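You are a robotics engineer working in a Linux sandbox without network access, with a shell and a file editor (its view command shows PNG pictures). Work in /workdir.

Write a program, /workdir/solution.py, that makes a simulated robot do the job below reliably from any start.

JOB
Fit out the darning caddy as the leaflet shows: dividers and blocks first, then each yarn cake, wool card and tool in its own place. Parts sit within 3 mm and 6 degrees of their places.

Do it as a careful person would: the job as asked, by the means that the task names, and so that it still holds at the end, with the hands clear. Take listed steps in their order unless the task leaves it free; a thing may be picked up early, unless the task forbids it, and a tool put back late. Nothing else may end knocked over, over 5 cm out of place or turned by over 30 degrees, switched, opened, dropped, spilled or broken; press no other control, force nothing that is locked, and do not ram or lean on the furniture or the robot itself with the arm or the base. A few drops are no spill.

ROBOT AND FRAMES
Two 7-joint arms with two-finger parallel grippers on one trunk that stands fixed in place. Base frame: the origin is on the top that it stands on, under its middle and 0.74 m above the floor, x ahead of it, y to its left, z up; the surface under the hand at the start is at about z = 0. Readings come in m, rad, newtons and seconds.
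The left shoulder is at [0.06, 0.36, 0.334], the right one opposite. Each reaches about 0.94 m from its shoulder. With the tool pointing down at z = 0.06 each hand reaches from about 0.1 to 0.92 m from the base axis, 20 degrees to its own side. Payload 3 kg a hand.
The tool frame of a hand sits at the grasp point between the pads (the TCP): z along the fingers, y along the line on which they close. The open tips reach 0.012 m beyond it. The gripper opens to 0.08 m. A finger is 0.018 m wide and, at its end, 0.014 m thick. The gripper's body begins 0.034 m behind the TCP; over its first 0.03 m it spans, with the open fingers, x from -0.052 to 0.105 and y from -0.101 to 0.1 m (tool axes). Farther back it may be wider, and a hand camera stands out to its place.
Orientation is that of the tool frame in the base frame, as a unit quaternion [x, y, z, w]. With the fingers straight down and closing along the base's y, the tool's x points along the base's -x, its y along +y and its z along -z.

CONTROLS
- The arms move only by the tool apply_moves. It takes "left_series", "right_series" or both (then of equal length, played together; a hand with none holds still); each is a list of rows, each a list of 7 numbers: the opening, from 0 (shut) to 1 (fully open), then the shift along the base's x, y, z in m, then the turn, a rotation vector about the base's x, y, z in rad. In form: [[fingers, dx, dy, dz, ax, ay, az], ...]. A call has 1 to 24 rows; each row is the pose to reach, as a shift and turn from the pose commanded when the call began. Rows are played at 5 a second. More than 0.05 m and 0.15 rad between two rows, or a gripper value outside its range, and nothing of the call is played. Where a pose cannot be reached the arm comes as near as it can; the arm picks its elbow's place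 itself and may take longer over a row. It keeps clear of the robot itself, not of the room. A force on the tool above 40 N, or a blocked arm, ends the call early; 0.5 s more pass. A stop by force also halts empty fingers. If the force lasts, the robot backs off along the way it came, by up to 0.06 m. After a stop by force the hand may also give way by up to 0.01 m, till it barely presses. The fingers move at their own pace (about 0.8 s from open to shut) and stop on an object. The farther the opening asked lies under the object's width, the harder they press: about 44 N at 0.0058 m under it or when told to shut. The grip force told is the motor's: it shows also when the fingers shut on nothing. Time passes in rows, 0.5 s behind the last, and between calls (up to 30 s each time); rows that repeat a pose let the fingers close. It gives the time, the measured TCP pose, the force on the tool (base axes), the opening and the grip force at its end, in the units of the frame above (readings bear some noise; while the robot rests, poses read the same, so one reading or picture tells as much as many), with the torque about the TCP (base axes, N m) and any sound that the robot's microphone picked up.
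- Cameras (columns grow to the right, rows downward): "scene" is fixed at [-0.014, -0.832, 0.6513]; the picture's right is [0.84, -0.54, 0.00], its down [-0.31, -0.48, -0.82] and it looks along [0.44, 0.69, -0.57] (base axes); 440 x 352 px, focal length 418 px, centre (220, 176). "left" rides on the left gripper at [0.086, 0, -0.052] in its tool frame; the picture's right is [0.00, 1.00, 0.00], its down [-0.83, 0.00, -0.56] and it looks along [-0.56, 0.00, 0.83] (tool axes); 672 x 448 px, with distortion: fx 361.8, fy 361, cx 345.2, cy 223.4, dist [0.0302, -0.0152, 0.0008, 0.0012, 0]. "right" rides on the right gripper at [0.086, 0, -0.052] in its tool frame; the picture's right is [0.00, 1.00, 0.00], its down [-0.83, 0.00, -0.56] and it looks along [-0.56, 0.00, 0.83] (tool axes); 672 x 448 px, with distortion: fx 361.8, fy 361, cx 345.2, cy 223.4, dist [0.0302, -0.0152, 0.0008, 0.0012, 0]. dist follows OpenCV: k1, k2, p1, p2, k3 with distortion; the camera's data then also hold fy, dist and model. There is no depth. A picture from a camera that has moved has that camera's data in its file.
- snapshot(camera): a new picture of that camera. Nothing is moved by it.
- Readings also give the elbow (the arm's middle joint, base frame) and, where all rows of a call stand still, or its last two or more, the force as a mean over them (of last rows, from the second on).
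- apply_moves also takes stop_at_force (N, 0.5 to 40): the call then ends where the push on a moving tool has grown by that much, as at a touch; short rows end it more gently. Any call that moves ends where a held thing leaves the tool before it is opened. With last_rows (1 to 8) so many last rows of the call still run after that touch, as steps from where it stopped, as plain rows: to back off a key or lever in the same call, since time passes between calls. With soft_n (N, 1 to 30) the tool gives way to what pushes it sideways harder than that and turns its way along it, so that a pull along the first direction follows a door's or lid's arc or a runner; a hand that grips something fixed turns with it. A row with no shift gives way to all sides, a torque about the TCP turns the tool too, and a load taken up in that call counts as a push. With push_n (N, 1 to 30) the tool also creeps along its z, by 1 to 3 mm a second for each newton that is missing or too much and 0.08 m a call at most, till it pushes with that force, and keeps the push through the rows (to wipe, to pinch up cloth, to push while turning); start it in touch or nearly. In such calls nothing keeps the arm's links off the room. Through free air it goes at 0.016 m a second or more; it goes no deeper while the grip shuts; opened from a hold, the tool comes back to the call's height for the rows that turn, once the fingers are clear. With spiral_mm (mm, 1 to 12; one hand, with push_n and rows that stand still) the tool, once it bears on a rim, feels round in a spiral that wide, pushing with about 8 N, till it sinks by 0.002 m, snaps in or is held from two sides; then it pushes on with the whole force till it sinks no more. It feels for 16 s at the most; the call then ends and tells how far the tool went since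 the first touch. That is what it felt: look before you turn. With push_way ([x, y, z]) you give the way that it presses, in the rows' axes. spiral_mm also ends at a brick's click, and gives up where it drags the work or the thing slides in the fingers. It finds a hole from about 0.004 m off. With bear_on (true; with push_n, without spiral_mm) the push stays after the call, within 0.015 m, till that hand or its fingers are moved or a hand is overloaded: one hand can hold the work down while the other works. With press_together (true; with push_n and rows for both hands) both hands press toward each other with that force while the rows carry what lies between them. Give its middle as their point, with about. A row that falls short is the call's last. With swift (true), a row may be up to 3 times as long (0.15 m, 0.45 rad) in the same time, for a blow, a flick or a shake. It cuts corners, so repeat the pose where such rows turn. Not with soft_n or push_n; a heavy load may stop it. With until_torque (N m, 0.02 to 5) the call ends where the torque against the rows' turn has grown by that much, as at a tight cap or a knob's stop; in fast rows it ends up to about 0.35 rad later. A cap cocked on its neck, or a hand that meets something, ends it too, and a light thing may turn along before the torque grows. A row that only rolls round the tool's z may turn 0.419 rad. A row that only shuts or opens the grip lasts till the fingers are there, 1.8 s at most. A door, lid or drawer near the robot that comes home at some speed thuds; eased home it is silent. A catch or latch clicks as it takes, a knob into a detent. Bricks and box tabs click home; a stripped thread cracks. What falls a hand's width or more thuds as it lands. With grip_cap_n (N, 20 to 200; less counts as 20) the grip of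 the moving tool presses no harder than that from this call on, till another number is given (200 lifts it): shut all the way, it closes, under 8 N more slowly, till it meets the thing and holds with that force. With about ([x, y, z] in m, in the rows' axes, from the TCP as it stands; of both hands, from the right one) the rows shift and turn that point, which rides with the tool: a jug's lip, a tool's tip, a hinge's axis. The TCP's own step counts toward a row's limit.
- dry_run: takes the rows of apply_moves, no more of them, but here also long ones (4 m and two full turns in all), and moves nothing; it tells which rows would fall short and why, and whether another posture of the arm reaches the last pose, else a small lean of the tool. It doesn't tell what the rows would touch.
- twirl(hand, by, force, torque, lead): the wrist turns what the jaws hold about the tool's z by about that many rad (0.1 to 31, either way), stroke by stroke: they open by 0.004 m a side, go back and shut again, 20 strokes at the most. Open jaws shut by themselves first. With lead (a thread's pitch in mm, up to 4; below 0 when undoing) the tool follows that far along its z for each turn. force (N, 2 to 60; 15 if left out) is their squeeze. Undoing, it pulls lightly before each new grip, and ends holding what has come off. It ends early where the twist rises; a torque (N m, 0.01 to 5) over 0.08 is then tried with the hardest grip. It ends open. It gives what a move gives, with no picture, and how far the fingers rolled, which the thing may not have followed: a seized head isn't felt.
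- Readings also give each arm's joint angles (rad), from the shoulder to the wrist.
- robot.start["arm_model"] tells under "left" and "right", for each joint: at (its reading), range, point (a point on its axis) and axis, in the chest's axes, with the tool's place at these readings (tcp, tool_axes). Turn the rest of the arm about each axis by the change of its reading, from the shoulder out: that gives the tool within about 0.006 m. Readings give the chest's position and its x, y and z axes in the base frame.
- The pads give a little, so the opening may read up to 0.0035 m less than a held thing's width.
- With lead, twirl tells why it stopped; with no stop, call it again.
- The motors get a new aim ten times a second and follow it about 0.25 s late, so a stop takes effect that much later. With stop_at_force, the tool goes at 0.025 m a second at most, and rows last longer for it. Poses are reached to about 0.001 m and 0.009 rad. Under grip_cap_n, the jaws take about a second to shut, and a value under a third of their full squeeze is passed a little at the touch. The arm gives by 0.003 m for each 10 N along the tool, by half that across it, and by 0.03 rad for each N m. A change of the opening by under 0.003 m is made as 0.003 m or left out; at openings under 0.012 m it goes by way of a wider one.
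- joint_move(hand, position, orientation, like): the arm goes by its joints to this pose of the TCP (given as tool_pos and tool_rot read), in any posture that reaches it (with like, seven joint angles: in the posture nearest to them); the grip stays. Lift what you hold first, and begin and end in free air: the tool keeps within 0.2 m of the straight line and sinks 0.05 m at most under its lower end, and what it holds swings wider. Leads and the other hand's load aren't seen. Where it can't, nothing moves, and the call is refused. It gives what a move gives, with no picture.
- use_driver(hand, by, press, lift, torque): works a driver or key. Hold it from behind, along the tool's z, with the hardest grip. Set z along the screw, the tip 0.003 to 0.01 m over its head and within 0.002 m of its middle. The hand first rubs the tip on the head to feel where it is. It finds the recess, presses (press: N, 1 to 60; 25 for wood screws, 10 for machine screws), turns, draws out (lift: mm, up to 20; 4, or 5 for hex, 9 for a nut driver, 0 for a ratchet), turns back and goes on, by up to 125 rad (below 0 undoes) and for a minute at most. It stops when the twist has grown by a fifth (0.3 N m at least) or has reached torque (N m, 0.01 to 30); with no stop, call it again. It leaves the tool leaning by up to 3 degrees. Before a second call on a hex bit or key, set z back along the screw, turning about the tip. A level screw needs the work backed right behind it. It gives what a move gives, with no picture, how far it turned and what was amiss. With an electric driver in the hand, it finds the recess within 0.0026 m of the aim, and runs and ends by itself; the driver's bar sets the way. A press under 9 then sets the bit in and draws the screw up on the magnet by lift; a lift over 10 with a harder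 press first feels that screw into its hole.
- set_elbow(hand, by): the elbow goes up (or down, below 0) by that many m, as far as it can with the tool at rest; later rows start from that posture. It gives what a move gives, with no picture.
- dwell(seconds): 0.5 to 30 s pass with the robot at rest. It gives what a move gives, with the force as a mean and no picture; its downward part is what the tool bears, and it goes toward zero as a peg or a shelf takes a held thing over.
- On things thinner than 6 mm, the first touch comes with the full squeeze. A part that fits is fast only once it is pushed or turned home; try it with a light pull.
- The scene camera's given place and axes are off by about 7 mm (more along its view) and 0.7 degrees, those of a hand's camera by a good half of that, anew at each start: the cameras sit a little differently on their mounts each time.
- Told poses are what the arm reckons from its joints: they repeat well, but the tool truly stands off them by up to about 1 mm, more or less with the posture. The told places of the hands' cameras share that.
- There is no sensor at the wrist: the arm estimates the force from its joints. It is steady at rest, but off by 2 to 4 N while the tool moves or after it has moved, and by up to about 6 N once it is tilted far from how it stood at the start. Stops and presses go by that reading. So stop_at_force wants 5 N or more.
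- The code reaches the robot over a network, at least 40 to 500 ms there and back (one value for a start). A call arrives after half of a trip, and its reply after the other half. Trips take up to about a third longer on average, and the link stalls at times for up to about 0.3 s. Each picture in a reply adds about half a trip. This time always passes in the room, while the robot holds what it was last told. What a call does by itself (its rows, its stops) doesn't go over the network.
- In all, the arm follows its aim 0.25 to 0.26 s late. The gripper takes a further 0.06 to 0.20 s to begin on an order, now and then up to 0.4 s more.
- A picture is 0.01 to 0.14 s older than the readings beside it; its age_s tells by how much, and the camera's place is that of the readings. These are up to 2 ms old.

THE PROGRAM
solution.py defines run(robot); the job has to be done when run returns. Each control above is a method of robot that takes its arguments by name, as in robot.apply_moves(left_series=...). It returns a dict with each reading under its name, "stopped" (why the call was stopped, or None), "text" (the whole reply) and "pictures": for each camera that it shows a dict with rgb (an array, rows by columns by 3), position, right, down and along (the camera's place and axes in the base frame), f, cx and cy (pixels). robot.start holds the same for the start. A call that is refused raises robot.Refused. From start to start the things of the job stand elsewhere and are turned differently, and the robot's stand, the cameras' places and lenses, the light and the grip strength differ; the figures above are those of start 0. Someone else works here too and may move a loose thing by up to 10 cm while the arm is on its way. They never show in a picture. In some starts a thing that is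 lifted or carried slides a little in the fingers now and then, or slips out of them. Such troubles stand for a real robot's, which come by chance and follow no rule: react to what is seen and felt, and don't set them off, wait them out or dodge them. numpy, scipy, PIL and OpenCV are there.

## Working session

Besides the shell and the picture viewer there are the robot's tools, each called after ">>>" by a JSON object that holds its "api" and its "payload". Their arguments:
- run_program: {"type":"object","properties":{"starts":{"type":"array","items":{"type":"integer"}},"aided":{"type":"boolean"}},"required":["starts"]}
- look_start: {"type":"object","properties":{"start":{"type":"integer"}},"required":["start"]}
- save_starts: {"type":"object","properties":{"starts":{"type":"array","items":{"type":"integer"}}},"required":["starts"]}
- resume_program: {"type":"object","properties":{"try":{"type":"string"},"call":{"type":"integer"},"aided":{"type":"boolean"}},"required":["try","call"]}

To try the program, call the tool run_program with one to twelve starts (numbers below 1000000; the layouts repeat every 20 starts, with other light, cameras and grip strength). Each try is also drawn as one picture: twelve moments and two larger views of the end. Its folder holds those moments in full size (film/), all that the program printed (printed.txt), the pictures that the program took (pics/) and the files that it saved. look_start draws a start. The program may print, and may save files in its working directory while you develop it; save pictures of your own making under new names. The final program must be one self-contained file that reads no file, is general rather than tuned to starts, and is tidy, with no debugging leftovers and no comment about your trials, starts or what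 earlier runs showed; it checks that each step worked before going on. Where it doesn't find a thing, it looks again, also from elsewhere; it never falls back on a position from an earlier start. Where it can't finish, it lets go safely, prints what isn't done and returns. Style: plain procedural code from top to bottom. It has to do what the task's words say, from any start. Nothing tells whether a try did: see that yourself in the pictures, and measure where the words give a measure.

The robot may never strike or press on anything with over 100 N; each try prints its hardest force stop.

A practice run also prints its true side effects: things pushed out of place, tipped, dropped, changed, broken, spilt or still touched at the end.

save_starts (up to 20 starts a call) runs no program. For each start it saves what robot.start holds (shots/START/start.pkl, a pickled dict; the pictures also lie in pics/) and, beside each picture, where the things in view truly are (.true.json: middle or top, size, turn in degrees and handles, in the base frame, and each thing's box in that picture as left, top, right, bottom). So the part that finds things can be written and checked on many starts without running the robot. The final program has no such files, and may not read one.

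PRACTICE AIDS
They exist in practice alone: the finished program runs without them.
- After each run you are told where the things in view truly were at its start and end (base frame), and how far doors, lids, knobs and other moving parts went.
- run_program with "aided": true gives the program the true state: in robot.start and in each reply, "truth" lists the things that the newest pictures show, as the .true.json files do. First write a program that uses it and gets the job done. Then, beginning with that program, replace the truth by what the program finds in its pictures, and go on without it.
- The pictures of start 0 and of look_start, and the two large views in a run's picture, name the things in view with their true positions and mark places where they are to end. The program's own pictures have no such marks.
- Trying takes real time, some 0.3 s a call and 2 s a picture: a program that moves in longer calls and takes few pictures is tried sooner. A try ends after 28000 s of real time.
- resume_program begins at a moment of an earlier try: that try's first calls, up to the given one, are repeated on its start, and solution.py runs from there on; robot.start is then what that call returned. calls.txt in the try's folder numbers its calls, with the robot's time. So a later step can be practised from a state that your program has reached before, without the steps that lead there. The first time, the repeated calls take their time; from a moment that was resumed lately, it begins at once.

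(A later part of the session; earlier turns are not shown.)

```bash
cd /workdir && cat src/p3_motion.py src/p4_survey.py
```

```text
# ---------------------------------------------------------------- driving the arms

SHOULDERS = {"left": np.array([60.0, 360, 334]), "right": np.array([60.0, -360, 334])}
OUTWARD = {"left": 1, "right": -1}
OTHER = {"left": "right", "right": "left"}
FULL_OPENING = 80.0
WRIST_ROOM = 65.0
PARKED_JOINTS = [-0.4, -0.5, -0.35, 2.5, -0.2, 1.1, -0.3]
DOWN = pose(turn=(0, 180, 0))


def tool_pose(point, yaw, pitch=0):
    """Fingers down; at yaw 0 the camera is on the robot's side, and a pitch makes it look more steeply."""
    return pose(point) @ spun(yaw) @ pose(turn=(0, pitch, 0)) @ DOWN


def note(reply):
    """Take over the readings of a reply; what a hand holds moves with it."""
    for side, hand in HANDS.items():
        hand["tool"] = pose(1000 * np.array(reply[f"{side}_tool_pos"]))
        hand["tool"][:3, :3] = Rotation.from_quat(reply[f"{side}_tool_rot"]).as_matrix()
        hand["opening"] = 1000 * reply[f"{side}_opening"]
        hand["force"] = np.array(reply[f"{side}_force"])
        hand["joints"] = reply[f"{side}_joint angles"]
        hand["elbow"] = 1000 * np.array(reply[f"{side}_elbow"])
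        if hand["holds"]:
            WORLD[hand["holds"]] = hand["tool"] @ hand["grasp"]
    return reply


def check_loads():
    for hand in HANDS.values():
        if hand["holds"] and hand["opening"] < 0.4 * hand["width"]:
            name, hand["holds"] = hand["holds"], None
            raise RuntimeError(f"the {name} slipped out of the fingers")


def rows_for(side, poses):
    aim, fingers = HANDS[side]["aim"], HANDS[side]["fingers"] / FULL_OPENING
    return [[float(value) for value in (fingers, *(frame[:3, 3] - aim[:3, 3]) / 1000,
                                        *np.radians(turn_of(frame @ inverse(aim))))] for frame in poses]


def play(robot, side, poses, **options):
    """Lead a hand through poses; tells whether it got through, without a touch and within its reach."""
    hand, through = HANDS[side], True
    for first in range(0, len(poses), 22):
        batch = poses[first:first + 22]
        reply = note(robot.apply_moves(**{f"{side}_series": rows_for(side, batch)}, **options))
        through = not reply["stopped"] and "out of reach" not in reply["text"]
        hand["aim"] = batch[-1] if through else hand["tool"]
        check_loads()
        if reply["stopped"] and "stop_at_force" not in options:
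            rest(robot)
            raise RuntimeError(f"the {side} hand was stopped: {reply['stopped']}")
        if not through:
            break
    return through


def straight(start, goal, step):
    """The poses on the straight way to a goal, so many mm apart."""
    shift, turn = goal[:3, 3] - start[:3, 3], turn_of(goal @ inverse(start))
    count = int(max(length(shift) / step, length(turn) / min(7, step))) + 1
    return [pose(share * shift) @ turned(start, share * turn, start[:3, 3])
            for share in np.arange(1, count + 1) / count]


def glide(robot, side, goal, step, **options):
    return play(robot, side, straight(HANDS[side]["aim"], goal, step), **options)


def rest(robot, seconds=1.0):
    note(robot.dwell(seconds=seconds))
    check_loads()


def set_fingers(robot, side, opening, **options):
    HANDS[side]["fingers"] = float(np.clip(opening, 0, FULL_OPENING))
    play(robot, side, [HANDS[side]["aim"]] * 2, **options)


def shift_hand(robot, side, motion):
    """Make a small, exact move. The joints stick, so the hand hops up and comes down to its new aim."""
    aim = motion @ HANDS[side]["aim"]
    play(robot, side, [pose(share * np.array([1.5, 1.5, 5])) @ turned(aim, share * UP, aim[:3, 3])
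                       for share in (1, 1, 0.6, 0.3, 0.1, 0)])
    rest(robot, 0.6)


def take_view(robot, side):
    return make_view(side, robot.snapshot(camera=side)["pictures"][side])


# ---------------------------------------------------------------- keeping clear

def polar(side, tool):
    """A tool pose as the shoulder has it: reach, direction, height, twist of the wrist, and two leans."""
    offset, upright = tool[:3, 3] - SHOULDERS[side], tool @ inverse(DOWN)
    quaternion = Rotation.from_matrix(upright[:3, :3]).as_quat()
    yaw = 2 * np.degrees(np.arctan2(quaternion[2], quaternion[3]))
    twist = wrapped(yaw - bearing(offset) + 45 * OUTWARD[side])
    return np.array([length(offset[:2]), bearing(offset), tool[2, 3], twist, *turn_of(spun(-yaw) @ upright)[:2]])


def from_polar(side, values):
    reach, direction, height, twist, *lean = values
    point = SHOULDERS[side] * (1, 1, 0) + reach * heading(direction) + height * UP
    return pose(point) @ spun(twist + direction - 45 * OUTWARD[side]) @ pose(turn=(*lean, 0)) @ DOWN


def wrist_of(side, tool):
    """The wrist lies behind the hand and off its axis, on the side that faces the shoulder's foot."""
    flange = tool[:3, 3] - 207 * tool[:3, 2]
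    back = (SHOULDERS[side] - flange) * (1, 1, 0)
    return flange + 88 * unit(back - (back @ tool[:3, 2]) * tool[:3, 2])


def strain(side, tool):
    """0 for a pose that comes easily to an arm, 1 for one at the end of its range."""
    arm = wrist_of(side, tool) - SHOULDERS[side]
    bend = angle_between(tool[:3, 2], unit(arm) - 0.6 * UP)
    return max(0, (290 - length(arm[:2])) / 90, (length(arm) - 640) / 65,
               (abs(polar(side, tool)[3]) - 110) / 45, (bend - 95) / 30)


def reachable(robot, side, poses):
    """Ask the robot whether the arm can follow these poses."""
    picks = np.unique(np.linspace(0, len(poses) - 1, 24).round().astype(int))
    reply = robot.dry_run(**{f"{side}_series": rows_for(side, [poses[index] for index in picks])})
    return f"{side} hand would fall short" not in reply


def world_cloud(without=()):
    """Points on all things, and on the sides of the prop under the leaflet."""
    clouds = [carry(frame, shape_of(name)["cloud"]) for name, frame in WORLD.items() if name not in ("board", *without)]
    if "leaflet" in WORLD:
        rims = carry(WORLD["leaflet"], lattice(range(0, 323, 8), (-210, 210), [0]))
        clouds += [rims * (1, 1, share) for share in np.linspace(0, 1, 25)]
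    return np.vstack([np.zeros((0, 3))] + clouds)


def wall():
    """How far ahead the arms may go: the leaflet's top edge stands at the wall."""
    return carry(WORLD["leaflet"], (323, 0, 0))[0] if "leaflet" in WORLD else 715.0


def floor_under(points):
    if "board" not in WORLD:
        return np.full(points.shape[:-1], BOARD_TOP)
    local = carry(inverse(WORLD["board"]), points)[..., :2]
    return BOARD_TOP * np.all(np.abs(local) < SHAPES["board"]["half"][:2] + 3, axis=-1)


def hand_corners(tool, opening):
    return carry(tool, np.array(hand_boxes(opening))[:, lattice(*[(0, 1)] * 3).astype(int), (0, 1, 2)])


def hand_gap(tool, opening, cloud, most=20):
    """The least distance from a hand to the table, the wall and a cloud of points, up to a limit."""
    corners = hand_corners(tool, opening)
    gap = min(most, np.min(corners[..., 2] - floor_under(corners)), wall() - corners[..., 0].max())
    spans = np.stack([corners.min(axis=1) - most, corners.max(axis=1) + most], axis=1)
    cloud = cloud[within(cloud, [(spans.min(axis=(0, 1)), spans.max(axis=(0, 1)))])]
    for (low, high), span in zip(hand_boxes(opening), spans):
        near = carry(inverse(tool), cloud[within(cloud, [span])])
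        beyond = np.maximum(low - near, near - high)
        gap = np.min(length(np.maximum(beyond, 0)) + np.minimum(beyond.max(axis=1), 0), initial=gap)
    return gap


def wrist_balls(side, tool):
    """Centres of balls that cover the wrist joint and the forearm's end."""
    wrist = wrist_of(side, tool)
    return wrist + np.outer((-75, 0, 75), unit(np.cross(tool[:3, 2], wrist - tool[:3, 3])))


def wrist_is_clear(side, tool, cloud):
    balls = wrist_balls(side, tool)
    near = cloud[within(cloud, [(balls.min(axis=0) - WRIST_ROOM, balls.max(axis=0) + WRIST_ROOM)])]
    gaps = [*length(near[:, None] - balls).ravel(), *(balls[:, 2] - BOARD_TOP), *(wall() - balls[:, 0])]
    return min(gaps) > WRIST_ROOM


def is_free(side, tool, cloud):
    return hand_gap(tool, FULL_OPENING, cloud) > 15 and wrist_is_clear(side, tool, cloud)


def part_gap(name, frame):
    """The least distance from a part in this pose to anything else."""
    points = shape_of(name)["cloud"]
    points = carry(frame, points[::1 + len(points) // 500])
    solids = [solid for other in WORLD if other != name for solid in solids_of(other)
              if length(solid[0][:2, 3] - frame[:2, 3]) < length(solid[1]) + 130]
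    return min(distances(points, solids).min(), points[:, 2].min())


def arm_balls(side, tool, elbow=None):
    """Centres of balls, 45 mm in radius, that cover a hand and its forearm."""
    wrist = wrist_of(side, tool)
    elbow = (wrist + SHOULDERS[side]) / 2 + 220 * UP if elbow is None else elbow
    hand = [(0, y, z) for y in (-70, -25, 25, 70) for z in (-75, -15 - abs(y) / 2)]
    hand += [(70, 0, -60), *[(x, y, z) for x in (-20, 20) for y in (-20, 20) for z in (-130, -185, -240)]]
    forearm = np.linspace(wrist, elbow, 8)[:, None] + 22 * lattice((-1, 1), (-1, 1), (0,))
    return np.vstack([carry(tool, hand), forearm.reshape(-1, 3)])


def arms_gap(side, tool):
    other = HANDS[OTHER[side]]
    return length(arm_balls(side, tool)[:, None] - arm_balls(OTHER[side], other["tool"], other["elbow"])).min() - 90


def route(side, goal):
    """The lowest way that keeps hand and load clear of things: up, round the shoulder, and down."""
    hand = HANDS[side]
    start, cloud = hand["aim"], world_cloud([hand["holds"]])
    first, last = polar(side, start), polar(side, goal)
    change = np.abs(last - first)
    count = int(max(length(np.array([change[0], change[2], np.radians(change[1]) * max(first[0], last[0])])) / 35,
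                    (change[1] + change[3] + length(change[4:])) / 7)) + 1
    opening = max(hand["opening"], hand["fingers"])

    def clear(tool):
        back = pose((-20, 0, 0)) if foremost(tool) > wall() - 20 else np.eye(4)
        return (hand_gap(back @ tool, opening, cloud) > 14 and wrist_is_clear(side, back @ tool, cloud)
                and not (hand["holds"] and part_gap(hand["holds"], tool @ hand["grasp"]) < 18))

    def foremost(tool):
        return max(hand_corners(tool, opening)[..., 0].max(), wrist_balls(side, tool)[:, 0].max() + WRIST_ROOM)

    values = np.linspace(first, last, count + 1)
    for row in values[1:-1]:
        while foremost(from_polar(side, row)) > wall() - 15:
            row[0] -= 5
    hanging = carry(hand["grasp"], shape_of(hand["holds"])["cloud"])[:, 2].max() if hand["holds"] else 12
    height = max(min(first[2], last[2]), 320 * ("leaflet" not in WORLD), (100 + hanging) * (count > 2))
    for index in range(count + 1):
        while height < 440 and not clear(raised(from_polar(side, values[index]), max(0, height - values[index, 2]))):
            height += 8
    values[:, 2] = np.maximum(values[:, 2], height)
    across = [from_polar(side, row) for row in values]
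    return [*straight(start, across[0], 25), *[step for pair in zip(across, across[1:]) for step in straight(*pair, 45)],
            *straight(across[-1], goal, 25)]


def parking(side):
    return tool_pose((340, 640 * OUTWARD[side], 350), 20 * OUTWARD[side])


def is_wound(side):
    """Whether the first and third joints have turned far against each other, which cuts down the arm's reach."""
    return abs(HANDS[side]["joints"][0] - HANDS[side]["joints"][2]) > 2


def park(robot, side):
    """Take a hand out of the way, and unwind its arm there."""
    goal = parking(side)
    if not play(robot, side, route(side, goal)):
        raise RuntimeError(f"the {side} hand cannot get out of the way")
    if is_wound(side):
        note(robot.joint_move(hand=side, position=(goal[:3, 3] / 1000).tolist(), like=PARKED_JOINTS,
                              orientation=Rotation.from_matrix(goal[:3, :3]).as_quat().tolist()))
        check_loads()


def is_crowded(side, way):
    return min(arms_gap(side, tool) for tool in way) < min(25, arms_gap(side, way[0]) - 3)


def park_both(robot):
    for side in sorted(HANDS, key=lambda side: is_crowded(side, route(side, parking(side)))):
        park(robot, side)


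def make_way(robot, side, way):
    """Park the other hand if it stands too near to the way that a hand is to take."""
    other = OTHER[side]
    if is_crowded(side, way):
        if is_crowded(other, route(other, parking(other))):
            park_both(robot)
        else:
            park(robot, other)


def travel(robot, side, goal):
    """Bring a hand to a pose in free air."""
    make_way(robot, side, route(side, goal))
    if not play(robot, side, route(side, goal)):
        park_both(robot)
        if not play(robot, side, route(side, goal)):
            raise RuntimeError(f"the {side} hand cannot get to where it is needed")


def viewpoints(side, point, distance, pitches):
    """Tool poses from which a hand's camera has a point in the free part of its picture."""
    for yaw, pitch in itertools.product(range(0, 360, 15), pitches):
        tool = tool_pose((0, 0, 0), yaw, pitch)
        camera = tool @ HANDS[side]["mount"]
        yield pose(point - carry(camera, (0, -0.08 * distance, distance))) @ tool


def look_from(robot, side, tool):
    travel(robot, side, tool)
    rest(robot)
    return take_view(robot, side)


# ---------------------------------------------------------------- finding the things

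# How far a pose may be off: along x, y, z and about them.
LEVEL_PLAY = (3, 3, 0.5, 0.15, 0.15, 2)
STANDING_PLAY = (2, 2, 0.5, 1.5, 1.5, 3)
LOOSE_PLAY = (3, 3, 4, 8, 8, 8)

# Where the left camera takes overviews; the right one takes them opposite.
IN_A_ROW = ((375, 430), (375, 220), (375, 0))
STAGGERED = ((410, 500), (320, 290), (460, 150), (330, 30))

UPRIGHT = (0, 0, 0)
STAND_FLOOR = 13.0
LEDGES = (6, 25, 45, 63)      # about the heights of the board, the stands, the caddy's rim and what is in the caddy
# The support that leaves no doubt about a part.
CERTAIN = {"cake": 0.6, "mushroom": 0.66, "card": 0.6, "tool": 0.45, "needle case": 0.5,
           **dict.fromkeys(("long divider", "short divider", "slotted block", "drilled block"), 0.72)}


def tilt_of(name):
    return angle_between(WORLD[name][:3, 2], UP)


def is_lying(frame):
    return frame[2, 2] < 0.65


def fallen_tilts(name):
    if KIND[name] in ROUND:
        return [(0, 102 if KIND[name] == "mushroom" else 90, 0)]
    if KIND[name] in FLAT:
        return [(90, 0, 0), (0, 90, 0)][:1 + (KIND[name] == "card")]
    return [(90, 0, 0), (0, 90, 0), (180, 0, 0)]


def ground(views, name):
    """Set a loose part level on the floor if it nearly is so. A lying cake is taken to have tipped off the board."""
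    frame, middle, score = WORLD[name], middle_of(name), support(views, name)
    axes = [UP] if KIND[name] in ROUND else [*np.eye(3), *-np.eye(3)]
    top = frame[:3, :3] @ max(axes, key=lambda axis: frame[2, :3] @ axis)
    level = turned(frame, np.degrees(np.cross(top, UP)), middle)
    gap = carry(level, shape_of(name)["cloud"])[:, 2].min() - floor_under(middle)
    if angle_between(top, UP) < 7 and abs(gap) < 5:
        WORLD[name] = raised(level, -gap)
        if refine(views, name, (2, 2, 0.2, 0.2, 0.2, 3)) < score - 0.15:
            WORLD[name] = frame
    elif KIND[name] == "cake" and is_lying(frame) and "board" in WORLD:
        outward = (carry(inverse(WORLD["board"]), middle) / SHAPES["board"]["half"])[:2] ** 5
        if frame[:2, 2] @ outward < 0:
            WORLD[name] = turned(frame, 180 * frame[:3, 0], middle)


def find(views, name, middle=(450, 0), span=(300, 640), fallen=False, least=SURE):
    """Search the views for a thing round a point, and give its support. A fallen part may lie in any way."""
    kind = KIND[name]
    if kind in ("board", "basket", "leaflet"):
        tilt = (0, -55, 0) if kind == "leaflet" else UPRIGHT
        rests = resting(name, [tilt], [0], range(-12, 13, 2))
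        return locate(views, name, [rests], middle, span, (4, 4, 0.3, 0.1, 0.1, 1.5), least)
    if name not in SEAT:
        return locate(views, name, [resting(name, [UPRIGHT], [BOARD_TOP])], middle, span, LEVEL_PLAY, least)
    if kind in IN_STANDS and not fallen:
        return locate(views, name, [resting(name, [UPRIGHT], [STAND_FLOOR])], middle, span, STANDING_PLAY, least)
    tilts = [UPRIGHT] + [(0, 20, 0), *fallen_tilts(name)] * (kind in ROUND)
    if fallen:
        leans = [np.multiply(tilt, share) for tilt in fallen_tilts(name)[:1 + (kind == "card")] for share in (0.25, 0.6)]
        tilts = [UPRIGHT, *fallen_tilts(name), *leans]
    families = [resting(name, [tilt], [floor]) for tilt in tilts for floor in LEDGES[:4 if fallen else 1]]
    score = locate(views, name, families, middle, span, LOOSE_PLAY, least)
    if score:
        ground(views, name)
    return score


def overviews(robot, places):
    """Views from high up: each empty hand takes them on its own side."""
    tool = tool_pose((0, 0, 0), 0, 25)
    return [look_from(robot, side, pose((x, y * OUTWARD[side], 440) - (tool @ hand["mount"])[:3, 3]) @ tool)
            for side, hand in HANDS.items() if not hand["holds"] for x, y in places]


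def look_at(robot, side, point, distance, pitch, yaw):
    """A view of a point, from as near the wished yaw as the arm can have it."""
    tools = [tool for tool in viewpoints(side, point, distance, (pitch, pitch + 20)) if strain(side, tool) < 0.9]
    cloud = world_cloud()
    for tool in sorted(tools, key=lambda tool: length(turn_of(tool @ inverse(tool_pose(point, yaw, pitch)))))[:8]:
        if is_free(side, tool, cloud) and reachable(robot, side, route(side, tool)):
            return [look_from(robot, side, tool)]
    return []


def calibrate(views):
    """Find the caddy in each view of one camera by itself, and from that how the camera truly sits on its hand."""
    known, scores = dict(WORLD), []
    rests = resting("caddy", [UPRIGHT], [BOARD_TOP], bearing(known["caddy"][:3, 0]) + np.arange(-2, 3))
    for view in views:
        locate([view], "caddy", [rests], middle_of("caddy"), (30, 30), (3, 3, 6, 0.6, 0.6, 1.5), SURE)
        scores.append(refine([view], "caddy", (3, 3, 4, 0.5, 0.5, 1)) * (len(seen_skin(view, "caddy")) > 60))
        blame_view(view, "caddy", known)
    trusted = [view for view, score in zip(views, scores) if score > 0.7 * max(scores)]
    fit(trusted, {"caddy": (20, 20, 0.7, 0.1, 0.1, 5)}, exact=(), calibrate=True)
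    for view in views:
        view["error"] = np.eye(4)
        view.pop("field", None)
    fit(views, {"caddy": (5, 5, 0.7, 0.1, 0.1, 2)}, exact=(), calibrate=True)


def face_label(views):
    """Turn the caddy's pose so that its x points away from the side that bears the label."""
    paper = []
    for end in (-1, 1):
        points = carry(WORLD["caddy"], lattice([72.1 * end], range(-25, 26, 5), range(14, 27, 4)))
        shares = [0]
        for view in views:
            eye, pixels = camera_of(view)[:3, 3], project(view, points)[0]
            if end * unit(eye - points[0]) @ WORLD["caddy"][:3, 0] > 0.25 and framed(view, pixels).all():
                colours = sample(view["rgb"], pixels[None])[0] * HANDS[view["side"]]["gains"]
                shares.append(np.median(colours.min(axis=1) / (colours.max(axis=1) + 1)))
        paper.append(max(shares))
    if paper[1] > paper[0] + 0.15 and paper[0] > 0:
        WORLD["caddy"] = WORLD["caddy"] @ spun(180)


def survey(robot):
    """Look the table over, calibrate both cameras on the caddy, and find all things."""
    park_both(robot)
    wide = overviews(robot, IN_A_ROW)
    if not find(wide, "caddy"):
        wide += overviews(robot, STAGGERED)
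        if not find(wide, "caddy"):
            raise RuntimeError("the caddy is not to be seen")
    find(wide, "leaflet", (680, 0), (200, 450))
    near = [view for side in ("right", "left") for yaw, pitch in ((0, 30), (0, 0), (80, 10), (160, 10))
            for view in look_at(robot, side, middle_of("caddy"), 270, pitch, -yaw * OUTWARD[side])]
    places = []
    for side in HANDS:
        calibrate([view for view in wide + near if view["side"] == side])
        places.append(WORLD["caddy"][:3, 3].copy())
    WORLD["caddy"] = pose((places[0] - places[1]) / 2) @ WORLD["caddy"]
    fit(wide + near, {"caddy": (0.3, 0.3, 0.3, 0.05, 0.05, 0.1)}, exact=())
    if find(wide, "leaflet", (680, 0), (200, 450)):
        for side in HANDS:
            balance_colours(wide + near, side)
    face_label(near)
    for name in ("board", "card stand", "tool stand"):
        find(wide, name)
    find(wide, "basket", (400, 650), (200, 200))
    for name in ("slotted block", "drilled block", "rack"):
        find(wide + near, name)
    for name in SEAT:
        if name not in WORLD:
            look_for(robot, wide, name, STAGGERED)


def look_closely(robot, point):
    """Views of a point from several sides, by the nearer hand that is free."""
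    side = min(HANDS, key=lambda side: (bool(HANDS[side]["holds"]), -OUTWARD[side] * point[1]))
    return [view for yaw in (0, 80, 160) for view in look_at(robot, side, point, 250, 10, -yaw * OUTWARD[side])]


def face_wool(views, name):
    """Turn a card's pose so that the wool is wound nearer to its top than to its foot."""
    evidence = 0
    for view in views:
        low, middle, high = (sample(view["rgb"], project(view, carry(WORLD[name], points))[0][None])[0].mean(axis=0)
                             for z in (19, 31, 43) for points in [lattice(range(-15, 16, 5), [0], [z])])
        evidence += length(middle - low) - length(middle - high)
    if evidence < 0:
        WORLD[name] = turned(WORLD[name], 180 * WORLD[name][:3, 1], middle_of(name))


def confirm(robot, name):
    """Find a loose part afresh from close by, and forget it if it is not there."""
    views, least = look_closely(robot, middle_of(name)), 0.7 * CERTAIN[KIND[name]]
    if len(views) > 1 and not find(views, name, middle_of(name), (50, 50), fallen=True, least=least):
        del WORLD[name]
    elif KIND[name] == "card" and not carrier_of(name):
        face_wool(views, name)
    return name in WORLD


def look_for(robot, views, name, more_places, wary=False):
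    """Find a part in the views at hand, else by closer looks at its stands, else by more overviews."""
    certain = CERTAIN[KIND[name]]
    least = max(SURE, 0.6 * certain)
    near_home = (middle_of("rack"), (60, 60)) if homes_of(name) == ["rack"] else ()
    score = find(views, name, *near_home)
    if score < certain:
        score = find(views, name, fallen=True, least=max(score, least)) or score
    for home in homes_of(name):
        if score < certain:
            closer = look_closely(robot, middle_of(home) + 30 * UP)
            score = find(closer, name, middle_of(home), (110, 110), least=max(score, SURE)) or score
    if score < certain:
        score = find(views + overviews(robot, more_places), name, fallen=True, least=max(score, least)) or score
    if score and (wary or tilt_of(name) > 7 or score < certain):
        confirm(robot, name)
    return name in WORLD


def in_view(views, name):
    """Whether the views show enough of a thing to tell if it is there."""
    return any(seen and len(seen["points"]) > 25 and len(seen_skin(view, name)) > 25
               for view in views for seen in [seen_edges(view, name)])


def follow_changes(views, names):
    """Look for those of the loose things that the views do not show where they were."""
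    for name in names:
        if name in WORLD and name not in PLACED and not holder_of(name) and in_view(views, name):
            known = dict(WORLD)
            gone = support(views, name) < SURE and refine(views, name, STANDING_PLAY) < SURE
            WORLD.update(known)
            if gone:
                find(views, name, middle_of(name), (125, 125), least=1.8 * SURE)


def look_again(robot, name):
    """After a surprise: look the table over, and find the part that is being worked on afresh."""
    views = overviews(robot, STAGGERED)
    if not holder_of(name):
        WORLD.pop(name, None)
    for stand in STANDS:
        if stand not in WORLD:
            find(views, stand)
        elif polish(views, stand, LEVEL_PLAY) < 0.7:
            find(views, stand, middle_of(stand), (125, 125), least=0.7)
    follow_changes(views, ["caddy", *SEAT])
    return name in WORLD or look_for(robot, views, name, IN_A_ROW, wary=True)
```

```bash
cd /workdir && cat src/dev.py drop.py late.py first5.py ed.py tr.py
```

```text
# ================= development wrapper
import pickle as _pk, time as _time, traceback as _tb, os as _os
_T = {"t": 0, "n": 0, "f": open("trace.txt", "w"), "views": [], "last": None, "v": 0}
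def _log(*a):
    print(f"[{_T['n']} {_T['t']:.0f}s]", *a, file=_T["f"], flush=True)
def _show(T): return f"[{T[0,3]:.1f} {T[1,3]:.1f} {T[2,3]:.1f} yaw {bearing(T[:3,0]):.1f} tilt {angle_between(T[:3,2],UP):.1f}]"
def _r(a, n=1): return np.round(np.asarray(a, float), n).tolist()
class _Robot:
    def __init__(s, r): s._r = r; s.start = r.start; s.Refused = r.Refused
    def __getattr__(s, k):
        f = getattr(s._r, k)
        def g(**kw):
            r = f(**kw); _T["n"] += 1
            if "t" in r: _T["t"] = r["t"]
            ex = " | ".join(l for l in r["text"].split("\n") if not l.startswith(("left_", "right_", "chest", "t:", "left joints", "right joints")) and "so far" not in l)
            if k != "snapshot" and ex.strip() and (k != "dry_run" or "fall short" in ex): _log("  reply", k, ex[:260])
            if "truth" in r: _T["truth"] = r["truth"]
            return r
        return g
def _wrap(name, before=None, after=None):
    f = globals()[name]
    def g(*a, **k):
        if before: before(*a, **k)
        r = f(*a, **k)
        if after: after(r, *a, **k)
        return r
    globals()[name] = g
def _state():
    return dict(MISSES=list(MISSES), WORLD=dict(WORLD), HANDS={s: dict(h) for s, h in HANDS.items()}, PLACED=list(PLACED))
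_take_view = take_view
def take_view(robot, side):
    v = _take_view(robot, side); v["id"] = _T["v"]; _T["v"] += 1; v["call"] = _T["n"]; _T["views"].append(v)
    _T["views"] = _T["views"][-(22 if _T["v"] < 23 else 3):]
    _pk.dump({**{k: v[k] for k in ("side", "lens", "told", "hands", "id", "call")}, "jpg": cv2.imencode(".jpg", v["rgb"].round().astype(np.uint8), [1, 98, cv2.IMWRITE_JPEG_SAMPLING_FACTOR, cv2.IMWRITE_JPEG_SAMPLING_FACTOR_444])[1], "before": _state()}, _T["vf"])
    return v
def _mark(tag, ids=None):
    vs = [v for v in _T["views"] if ids is None or v["id"] in ids]
    _pk.dump({"tag": tag, "ids": ids, "errors": {v["id"]: v["error"] for v in vs}, "call": _T["n"], **_state()}, _T["vf"]); _T["vf"].flush()
_T["vf"] = open("views.pkl", "wb")
def _a_measure(r, robot, side, name, *a, **k):
    o = foot_offsets(name); h = HANDS[side]; ids = [_T["v"] - 2, _T["v"] - 1]
    _log(f"  meas v{ids[0]} s={r:.2f} dx={o[:,0].mean():.2f} dy={_r(o[[0,3],1],2)} z={_r(o[[0,3],2])} tilt={tilt_of(name):.1f} F={_r(h['force'])} lag={_r(h['tool'][:3,3]-h['aim'][:3,3])} op={h['opening']:.1f} cad={_r(WORLD['caddy'][:3,3])},{bearing(WORLD['caddy'][:3,0]):.2f}" + (f" gr={_r(inverse(h['grasp'])[:3,3])}" if h["holds"] else ""))
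    _mark("measure " + name, ids)
_wrap("measure", after=_a_measure)
_wrap("choose_plan", after=lambda p, robot, name: _log("PLAN", name, _show(WORLD[name]), p["side"], f"cost {p['cost']:.1f} open {p['opening']} rel {p['release']} drop {p['drop']} final {p['final']} grip {_r(p['grip'][:3,3])} pitch {angle_between(p['grip'][:3,2],-UP):.0f} take {_r(polar(p['side'], steadied(name) @ p['grip']),0)} leave {_r(polar(p['side'], p['goal'] @ p['grip']),0)}"))
_wrap("find", after=lambda r, views, name, *a, **k: _log("  find", name, bool(r), _show(WORLD[name]) if r else "", f"{support(views, name):.2f}" if r else "", "v", views[0].get("id") if views else None, len(views)))
_wrap("still_there", after=lambda r, view, name: (_log("  still", name, r, _show(WORLD[name]), f"v{view['id']} s={support([view], name):.2f}"), _mark("still " + name, [view["id"]])))
_wrap("survey", after=lambda r, robot: (_mark("survey"), _log("fix", [_r([*h["fix"][:3, 3], *turn_of(h["fix"])], 2) for h in HANDS.values()], _show(WORLD["caddy"]))))
_wrap("take", after=lambda r, robot, name, plan: _log("  took op", HANDS[plan["side"]]["opening"]))
_wrap("wiggle", before=lambda robot, side, name, size: _log("  wiggle", size))
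_wrap("sink", after=lambda r, robot, side, name, height: _log("  sunk", r, height, _r(foot_offsets(name)[:, 2].mean()), "F", _r(HANDS[side]["force"])))
_wrap("rim_height", after=lambda r, name: _log("  rim", r))
_wrap("post_watcher", after=lambda r, robot, view, name: _log("  watcher", _r(HANDS[OTHER[view["side"]]]["tool"][:3, 3], 0), _r(polar(OTHER[view["side"]], HANDS[OTHER[view["side"]]]["tool"])[3:], 0)))
_wrap("fit_part", before=lambda robot, name: (_pk.dump(_state(), open(f"state_{_T['n']}.pkl", "wb")), _log("PART", name)), after=lambda r, robot, name: _log("DONE" if r else "FAILED", name, f"cpu {_time.process_time():.0f}"))
_settle = settle
def settle(views, name, plays):
    f = WORLD[name]; _settle(views, name, plays); d = inverse(f) @ WORLD[name]
    if plays == SLIDING_PLAYS: _log(f"  grasp v{views[0]['id']} s={support(views, name):.2f} moved {_r(d[:3,3])} {_r(turn_of(d))}")
    if len(views) == 1: _mark("grasp " + name, [views[0]["id"]])
_print = print
def print(*a, **k):
    if "file" not in k:
        _log("PRINT", *a)
        if str(a[0]).startswith("Trouble"):
            key = a[0].split(":")[0]; _T[key] = _T.get(key, 0) + 1
            if _T[key] >= _T.get("limit", 4): raise KeyError("too many troubles")
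    _print(*a, **k)
_run = run
def run(robot):
    try:
        _run(_Robot(robot))
    except Exception:
        _log(_tb.format_exc()); _print(_tb.format_exc()[-300:])
    _mark("end"); _log("END cpu", round(_time.process_time()), "MB", __import__("resource").getrusage(0).ru_maxrss // 1024)

def _truth_near(name):
    ts = [t for t in _T.get("truth", []) if isinstance(t, dict) and KIND[name].split()[-1] in t["name"].replace("hook", "tool").replace("pick", "tool")]
    if not ts or name not in WORLD: return ""
    t = min(ts, key=lambda t: length(1000 * np.array(t["centre"]) - middle_of(name)))
    return f"truth d={_r(1000 * np.array(t['centre']) - middle_of(name), 0)} tilt {t['tilt']}"
def _note(tag): return lambda r, robot, name: (_log("NOTE", tag, name, r, _r(middle_of(name), 0) if r else "", f"tilt {tilt_of(name):.0f}" if r else "", _T.get("truth_near", lambda n: "")(name)), _pk.dump(_state(), open(f"state_{_T['n']}.pkl", "wb")))
_wrap("look_again", after=_note("again")); _wrap("confirm", after=_note("confirm"))
_wrap("park_both", before=lambda robot: _log("NOTE both", [_r(h["joints"][:3]) for h in HANDS.values()]) if WORLD else 0, after=lambda r, robot: _log("  joints", [_r(h["joints"][:3]) for h in HANDS.values()]))

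def _truth_near(name):
    ts = [t for t in _T.get("truth", []) if isinstance(t, dict) and KIND[name].split()[-1] in t["name"].replace("hook", "tool").replace("pick", "tool")]
    if not ts or name not in WORLD: return ""
    t = min(ts, key=lambda t: length(1000 * np.array(t["centre"]) - middle_of(name)))
    return f"truth d={_r(1000 * np.array(t['centre']) - middle_of(name), 0)} tilt {t['tilt']}"
_T["truth_near"] = _truth_near
_T["limit"] = 5
_D = {"done": set(), "rng": None}
_insert = insert
def insert(robot, name, plan):
    if _D["rng"] is None: _D["rng"] = np.random.default_rng(int(abs(HANDS["left"]["fix"][0, 3]) * 1e4))
    rng = _D["rng"]
    if name not in _D["done"] and rng.random() < _T.get("share", {}).get(KIND[name], 0):
        side = plan["side"]; hand = HANDS[side]
        way = route(side, raised(seat_of(name, plan["goal"]), 52) @ inverse(hand["grasp"]))
        make_way(robot, side, way); way = route(side, raised(seat_of(name, plan['goal']), 52) @ inverse(hand['grasp']))
        u = rng.random()
        k = 0 if u < 0.5 else int(rng.integers(1, 5)) if u < 0.85 else int(rng.integers(4, max(5, len(way) - 4)))
        _D["done"].add(name); _log("NOTE drop at row", k, "of", len(way), _r(way[k][:3, 3], 0))
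        if k: play(robot, side, way[:k])
        hand["fingers"] = min(80, hand["width"] + 8); hand["holds"] = None
        play(robot, side, [hand["aim"]] * 2 + way[k:k + 2]); rest(robot); hand["fingers"] = 0
        raise RuntimeError(f"the {name} was dropped for a test")
    _D["done"].add(name)
    _insert(robot, name, plan)
_T["share"] = {"card": 0.55, "tool": 0.45, "needle case": 0.5, "mushroom": 0.5, "cake": 0.15}
_T["share"] = 0.9
_fit_part = fit_part
def fit_part(robot, name):
    return "cake" not in name and _fit_part(robot, name)
p1,p2,p3,p4,p5=['/workdir/src/'+n for n in('p1_shapes.py','p2_vision.py','p3_motion.py','p4_survey.py','p5_job.py')]
dev='/workdir/src/dev.py'
def sub(f,a,b):
    s=open(f).read(); assert s.count(a)==1,(f,a,s.count(a)); open(f,'w').write(s.replace(a,b))
def refn(f,name,new):
    """replace a top-level function"""
    import re
    s=open(f).read(); i=s.index(f'def {name}('); m=re.search(r'\n\n\n(?=\S)',s[i:]); j=i+m.start()+1 if m else len(s)
    open(f,'w').write(s[:i]+new.strip('\n')+'\n'+s[j:])
import sys,re
"""short digest of traces"""
ALL='-a' in sys.argv
for run in [a for a in sys.argv[1:] if a!='-a']:
    L=open(f'runs/{run}/trace.txt').read().split('\n'); print('==',run)
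    cur=None
    def flush():
        if cur:
            t=' '.join(cur['ev']); n=sum('/' in e and e[0] in '-0123456789' for e in cur['ev'])
            if ALL or n>6 or any(k in t for k in('!','W','<','REGR','STILL','[','(s','tilt','END')): print(cur['head'],'|',t)
    for l in L:
        m=re.match(r'\[(\d+) (\d+)s\] +(.*)',l)
        if not m: 
            if 'Error' in l and not l.startswith((' ','RuntimeError','KeyError: \'too')): print(l[:150])
            continue
        n,t,s=m.groups()
        if s.startswith('PART'): flush(); cur={'head':f'{n} {s[5:]}','ev':[]}
        elif cur is None:
            if s.startswith('find') and ('False' in s or float(re.search(r'\] ([\d.]+) v',s).group(1))<0.36): print('  ',s[:90])
            if s.startswith(('PRINT','reply')): print('  ',s[:150])
        elif s.startswith('PLAN'):
            g=re.search(r'tilt ([\d.]+)\] (\w+) cost ([\d.]+).*drop (\d+) final (\w+).*pitch (\d+)',s).groups(); cur['ev'].append(f"{g[1][0].upper()} c{g[2]}"+(f" p{g[5]}" if g[5]!='0' else '')+(f" d{g[3]}" if g[3]!='0' else '')+(f" tilt{g[0]}" if float(g[0])>6 else '')+('' if g[4]=='True' else ' REGRASP'))
        elif s.startswith('meas'):
            g=re.search(r's=([\d.]+) dx=([-\d.]+) dy=\[([-\d.]+), ([-\d.]+)\] z=\[([-\d.]+), ([-\d.]+)\]',s).groups(); v=list(map(float,g))
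            cur['ev'].append(f"{(v[4]+v[5])/2:.0f}/{max(abs(v[1]),abs(v[2]),abs(v[3])):.1f}"+(f"(s{v[0]})" if v[0]<0.25 else ''))
        elif s.startswith('wiggle'): cur['ev'].append('W')
        elif s.startswith('grasp'):
            g=re.search(r's=([\d.]+) moved (\[.*?\]) (\[.*?\])',s).groups(); a,b=eval(g[1]),eval(g[2])
            if max(map(abs,a))>4 or max(map(abs,b))>4 or float(g[0])<0.3: cur['ev'].append(f"G{a}{b}s{g[0]}".replace(' ',''))
        elif s.startswith('still'):
            if 'False' in s or float(s.split('s=')[-1])<0.36: cur['ev'].append('STILL?'+s.split('s=')[-1])
        elif s.startswith('find'): cur['ev'].append('<'+s[5:80].split(' v ')[0]+'>')
        elif s.startswith('PRINT'): cur['ev'].append(f'\n   !{n} '+s[6:].split(': ')[-1]+'\n  ')
        elif s.startswith('reply') and 'dry_run' not in s and 'as much as was asked' not in s: cur['ev'].append(f'\n   [{n} '+s[18:170]+']\n  ')
        elif s.startswith(('END','NOTE')): cur['ev'].append(f'{n} {t}s {s[:100]}')
    flush()
```

```bash
cd /workdir && cat src/p1_shapes.py
```

```text
"""Fit out the darning caddy as its leaflet shows.

The parts are found by fitting their shapes to the pictures of the two hand cameras. One hand
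carries a part while the other watches it from the side, and each part is checked in its place
before the next is fetched. Lengths are in mm, angles in degrees, poses are 4 x 4 matrices.
"""
import itertools

import cv2
import numpy as np
from scipy import ndimage, spatial
from scipy.spatial.transform import Rotation


# ---------------------------------------------------------------- poses

def pose(shift=(0, 0, 0), turn=(0, 0, 0)):
    """The pose with this shift and this rotation vector."""
    result = np.eye(4)
    result[:3, :3] = cv2.Rodrigues(np.radians(np.array(turn, float)))[0]
    result[:3, 3] = shift
    return result


def spun(angle):
    return pose(turn=(0, 0, angle))


def raised(frame, height):
    return pose((0, 0, height)) @ frame


def turned(frame, turn, pivot):
    """The pose after a turn about a point, both given in the base frame."""
    return pose(pivot, turn) @ pose(-np.asarray(pivot)) @ frame


def inverse(frame):
    return np.linalg.inv(frame)


def carry(frame, points):
    return np.asarray(points, float) @ frame[:3, :3].T + frame[:3, 3]


def turn_of(frame):
    return Rotation.from_matrix(frame[:3, :3]).as_rotvec(degrees=True)


def length(vector):
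    return np.linalg.norm(vector, axis=-1)


def unit(vector):
    return vector / np.maximum(length(vector), 1e-9)[..., None]


def angle_between(first, second):
    return np.degrees(np.arccos(np.clip(unit(first) @ unit(second), -1, 1)))


def bearing(vector):
    return np.degrees(np.arctan2(vector[1], vector[0]))


def heading(angle):
    return np.array([np.cos(np.radians(angle)), np.sin(np.radians(angle)), 0.0])


def wrapped(angle):
    return (angle + 180) % 360 - 180


def spaced(low, high, step):
    """Evenly spread values that keep half a step away from both ends."""
    count = max(1, int(round((high - low) / step)))
    return low + (np.arange(count) + 0.5) * (high - low) / count


def lattice(*axes):
    return np.stack(np.meshgrid(*axes, indexing="ij"), -1).reshape(-1, len(axes)).astype(float)


# ---------------------------------------------------------------- shapes
# A shape holds samples of its edges and of its skin, and the solids that hide what is behind
# them. An edge sample is a row of: point, direction, the normals of its two faces, the widths
# of these faces, and whether it shows only as an outline.

UP = np.array([0.0, 0.0, 1.0])


def box(x, y, z):
    """The low and high corner of a box; a single number stands for the span from -it to it."""
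    return np.array([(-span, span) if np.isscalar(span) else span for span in (x, y, z)], float).T


def within(points, boxes):
    result = np.zeros(len(points), bool)
    for low, high in boxes:
        inside = np.flatnonzero((points[:, 2] > low[2]) & (points[:, 2] < high[2]))
        for axis in (1, 0):
            inside = inside[(points[inside, axis] > low[axis]) & (points[inside, axis] < high[axis])]
        result[inside] = True
    return result


def edge_rows(points, along, normal1, normal2, width1, width2, outline_only):
    rows = np.empty((len(points), 15))
    rows[:, 0:3], rows[:, 3:6], rows[:, 6:9], rows[:, 9:12] = points, along, normal1, normal2
    rows[:, 12], rows[:, 13], rows[:, 14] = width1, width2, outline_only
    return rows


def box_skin(boxes, step):
    """Points and normals on the faces of boxes."""
    rows = []
    for corners, axis, side in itertools.product(boxes, range(3), (0, 1)):
        points = lattice(*[[corners[side, i]] if i == axis else spaced(*corners[:, i], step)
                           for i in range(3)])
        normals = np.tile(np.eye(3)[axis] * (2 * side - 1), (len(points), 1))
        rows.append(np.hstack([points, normals]))
    return np.vstack(rows)


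def sawn_shape(boxes, cuts=(), holes=(), step=3.0):
    """A shape made of boxes, less the cuts, with round holes (x, y, z, radius) in its top."""
    def solid(points):
        return within(points, boxes) & ~within(points, cuts)

    edges = []
    for corners, axis in itertools.product([*boxes, *cuts], range(3)):
        points = lattice(*[spaced(*corners[:, i], step) + 0.01 if i == axis else corners[:, i]
                           for i in range(3)])
        along, first, second = np.roll(np.eye(3), -axis, axis=0)
        quarters = [(a * first, b * second) for a in (-1, 1) for b in (-1, 1)]
        filled = [solid(points + 0.1 * (a + b)) for a, b in quarters]
        for (a, b), full in zip(quarters, filled):
            found = points[full & (np.sum(filled, axis=0) == 1)]
            widths = [np.cumprod([solid(found + 0.1 * inward + (reach - 0.5) * across)
                                  & ~solid(found - 0.1 * inward + (reach - 0.5) * across)
                                  for reach in range(1, 25)], axis=0).sum(axis=0)
                      for inward, across in ((a, b), (b, a))]
            edges.append(edge_rows(found, along, -a, -b, *widths, False))
    skin = box_skin(boxes, step)
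    skin = skin[~solid(skin[:, :3] + 0.1 * skin[:, 3:]) & solid(skin[:, :3] - 0.1 * skin[:, 3:])]
    for x, y, z, radius in holes:
        outward = np.array([heading(angle) for angle in spaced(0, 360, 115 / radius)])
        edges.append(edge_rows((x, y, z) + radius * outward, np.cross(UP, outward), UP, -outward,
                               6, 20, False))
        skin = skin[length(skin[:, :3] - (x, y, z)) > radius]
    solids = [(corners.mean(axis=0), np.ptp(corners, axis=0) / 2, False) for corners in boxes]
    return finished_shape(np.vstack(edges), skin, solids)


def tub_shape(x, y, height, corner):
    """An open tub with round corners, of which only the straight parts of the rim make clear edges."""
    shape = sawn_shape([box(x, y, (0, height))], step=8)
    edges = shape["edges"]
    straight_parts = np.any(np.abs(edges[:, :2]) < (x - corner, y - corner), axis=1)
    return {**shape, "edges": edges[straight_parts & (edges[:, 2] > height - 1)]}


def lathe_shape(profile, cylinders, step=3.0):
    """A round shape from its profile (radius, z), listed from the foot's middle to the top's."""
    profile = np.array(profile, float)
    runs = np.diff(profile, axis=0)
    slopes = unit(runs)

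    def swept(angles, radial, axial):
        return np.array([radial * heading(angle) + axial * UP for angle in angles])

    edges, skin = [], []
    facets = np.arange(0, 360, 7.5)
    for start, run, (dr, dz) in zip(profile, runs, slopes):
        for share in spaced(0, 1, step / length(run)):
            radius, z = start + share * run
            ring = spaced(0, 360, np.degrees(step / max(radius, 2)))
            skin.append(np.hstack([swept(ring, radius, z), swept(ring, dz, -dr)]))
            if abs(dz) > 0.01:
                edges.append(edge_rows(swept(facets, radius, z), swept(facets, dr, dz),
                                       swept(facets - 3.75, dz, -dr), swept(facets + 3.75, dz, -dr),
                                       20, 20, True))
    for (radius, z), (dr1, dz1), (dr2, dz2) in zip(profile[1:], slopes, slopes[1:]):
        if dr1 * dz2 - dz1 * dr2 > 0.15:
            ring = spaced(0, 360, np.degrees(min(step, radius / 4) / radius))
            edges.append(edge_rows(swept(ring, radius, z), swept(ring + 90, 1, 0),
                                   swept(ring, dz1, -dr1), swept(ring, dz2, -dr2), 20, 20, True))
    solids = [(UP * (low + high) / 2, np.array([radius, radius, (high - low) / 2]), True)
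              for radius, low, high in cylinders]
    return finished_shape(np.vstack(edges), np.vstack(skin), solids)


def finished_shape(edges, skin, solids):
    cloud = np.vstack([skin[:, :3], edges[edges[:, 14] == 0, :3]])
    ends = np.array([middle + sign * half for middle, half, _ in solids for sign in (-1, 1)])
    middle = (ends.min(axis=0) + ends.max(axis=0)) / 2
    return {"edges": edges, "skin": skin, "solids": solids, "cloud": cloud, "middle": middle,
            "half": np.ptp(ends, axis=0) / 2}


# ---------------------------------------------------------------- the kit
# Each shape has its origin in the middle of its foot. The caddy's x points from its label to
# its back; dividers and cards have their faces across y.

BOARD_TOP = 9.0
CADDY_FLOOR, CADDY_RIM, BLOCK_TOP = 8.0, 38.0, 44.0
HOLE_DEPTH, SLOT_DEPTH = 26.0, 20.0
HOLES = {"gold": (14, 13), "red": (14, -13), "purple": (-14, 13), "white": (-14, -13)}
SLOTS = {"green": 19, "pink": 0, "blue": -19}

SHAPES = {
    "board": sawn_shape([box(178.5, 447.5, (0, BOARD_TOP))], step=8),
    "leaflet": sawn_shape([box((0, 323), 210, (-3, 0))], step=8),
    "basket": tub_shape(138, 128.5, 70, 30),
    "caddy": sawn_shape(
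        [box(72, 98, (0, CADDY_FLOOR))]
        + [box(x, 98, (CADDY_FLOOR, CADDY_RIM)) for x in ((-72, -62), (62, 72))]
        + [box(62, y, (CADDY_FLOOR, CADDY_RIM)) for y in ((-98, -88), (88, 98))],
        [box(2.6, y, (CADDY_FLOOR, CADDY_RIM)) for y in ((-92, -88), (88, 92))]
        + [box(x, (y - 2.6, y + 2.6), (CADDY_FLOOR, CADDY_RIM))
           for x in ((-66, -62), (62, 66)) for y in (-30, 30)]),
    "rack": sawn_shape([box(52, 55, (0, 16))], [box((x - 2.6, x + 2.6), 55, (4, 16)) for x in (-38, 0, 38)]),
    "card stand": sawn_shape([box(26, 95, (0, 26))]),
    "tool stand": sawn_shape([box(26, 90, (0, 26))]),
    "long divider": sawn_shape([box(91.5, 2, (0, 30)), box(20, 2, (30, 52))],
                               [box((x - 2.6, x + 2.6), 2, (15, 30)) for x in (-30, 30)], step=2.5),
    "short divider": sawn_shape([box(65.5, 2, (0, 30)), box(12.5, 2, (30, 50))],
                                [box(2.6, 2, (0, 15))], step=2.5),
    "slotted block": sawn_shape([box(29, 27, (0, BLOCK_TOP))],
                                [box((x - 2.25, x + 2.25), 22.8, (BLOCK_TOP - SLOT_DEPTH, BLOCK_TOP))
                                 for x in SLOTS.values()], step=2.5),
    "drilled block": sawn_shape([box(29, 27, (0, BLOCK_TOP))],
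                                holes=[(x, y, BLOCK_TOP, 8.55 if colour == "gold" else 6.5)
                                       for colour, (x, y) in HOLES.items()], step=2.5),
    "cake": lathe_shape([(0, 0), (22.5, 0), (24.5, 4), (24.5, 44), (22.5, 48), (0, 48)],
                        [(24.5, 0, 48)]),
    "mushroom": lathe_shape([(0, 0), (10, 0.3), (18, 2.3), (23, 5), (25, 8), (24.5, 10.5), (21.5, 13), (12, 17),
                             (8.2, 23), (7.5, 35), (7.9, 48), (9.6, 68), (9.4, 75), (7, 81.5), (3.5, 84), (0, 84)],
                            [(20, 0, 4), (25, 4, 13), (8.5, 13, 84)]),
    "card": sawn_shape([box(22, 1.5, (0, 62)), box(20, 3.3, (24, 48))], step=2),
    "tool": lathe_shape([(0, 0), (4.2, 0), (6, 3.5), (6, 56), (5, 62), (3, 66), (0, 66)],
                        [(6, 0, 64), (1.5, 64, 90)], step=2),
    "needle case": lathe_shape([(0, 0), (6.1, 0), (7.9, 3.5), (7.9, 48), (8.2, 50), (8.2, 70),
                                (6.5, 73), (0, 73)], [(8, 0, 73)], step=2),
}
SHAPES["tool"]["cloud"] = np.vstack([SHAPES["tool"]["cloud"], lattice([-1.5, 1.5], [-1.5, 1.5], range(66, 91, 3))])

# The leaflet's steps: name, kind, colour, what takes the part, and its pose in that.
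STEPS = [
    ("long divider", "long divider", "wood", "caddy", pose((0, 0, CADDY_FLOOR), (0, 0, 90))),
    ("left short divider", "short divider", "wood", "caddy", pose((0, 30, CADDY_FLOOR))),
    ("right short divider", "short divider", "wood", "caddy", pose((0, -30, CADDY_FLOOR))),
    ("slotted block", "slotted block", "wood", "caddy", pose((-32, 60, CADDY_FLOOR))),
    ("drilled block", "drilled block", "wood", "caddy", pose((-32, -60, CADDY_FLOOR))),
    *[(f"{colour} cake", "cake", colour, "caddy", pose((32, y, CADDY_FLOOR)))
      for colour, y in (("teal", 0), ("red", -60), ("yellow", 60))],
    ("mushroom", "mushroom", "orange", "caddy", pose((-32, 0, CADDY_FLOOR))),
    *[(f"{colour} card", "card", colour, "slotted block", pose((x, 0, BLOCK_TOP - SLOT_DEPTH), (0, 0, 90)))
      for colour, x in SLOTS.items()],
    *[(name, kind, colour, "drilled block", pose((*HOLES[colour], BLOCK_TOP - HOLE_DEPTH)))
      for name, kind, colour in (("latch hook", "tool", "white"), ("crochet hook", "tool", "purple"),
                                 ("loom pick", "tool", "red"), ("needle case", "needle case", "gold"))],
]
FIXTURES = [("board", "board", "dark"), ("leaflet", "leaflet", "white"), ("basket", "basket", "canvas"),
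            ("caddy", "caddy", "wood"), ("rack", "rack", "wood"), ("card stand", "card stand", "wood"),
            ("tool stand", "tool stand", "wood")]
STANDS = ("rack", "card stand", "tool stand")
ROUND = ("cake", "mushroom", "tool", "needle case")
FLAT = ("long divider", "short divider", "card")
SLIM = ("card", "tool", "needle case")
IN_STANDS = ("long divider", "short divider", *SLIM)
KIND = {entry[0]: entry[1] for entry in FIXTURES + STEPS}
COLOUR = {entry[0]: entry[2] for entry in FIXTURES + STEPS}
SEAT = {step[0]: step[3:] for step in STEPS}

WORLD = {}      # name -> pose of each thing that has been found
HANDS = {}      # "left" and "right" -> what is known of that hand
PLACED = []     # the parts that have been seen in their places
MISSES = []     # the plans that did not work out


def shape_of(name):
    return SHAPES[KIND[name]]


def middle_of(name):
    return carry(WORLD[name], shape_of(name)["middle"])


def homes_of(name):
    """The stands in which a part may wait."""
    return [home for home in STANDS
            if KIND[name] in IN_STANDS and home in WORLD and (home == "rack") == ("divider" in name)]


def holder_of(name):
    return next((side for side, hand in HANDS.items() if hand["holds"] == name), None)


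def hand_boxes(opening):
    """Fingers, body, camera and wrist in the tool frame."""
    boxes = [box(19, 101, (-60, -34)), box(32, 101, (-105, -60)), box((-53, -19), 16, (-88, -42)),
             box((62, 106), 18, (-76, -34)), box((19, 80), 8, (-102, -60)), box(58, 58, (-270, -105))]
    for side in (-1, 1):
        for x, y, z in ((9, (0, 14), (-6, 12)), (10, (7, 19), (-14, -6)), (11, (11, 25), (-34, -14))):
            boxes.append(box(x, sorted(side * (opening / 2 + np.array(y))), z))
    return boxes
```

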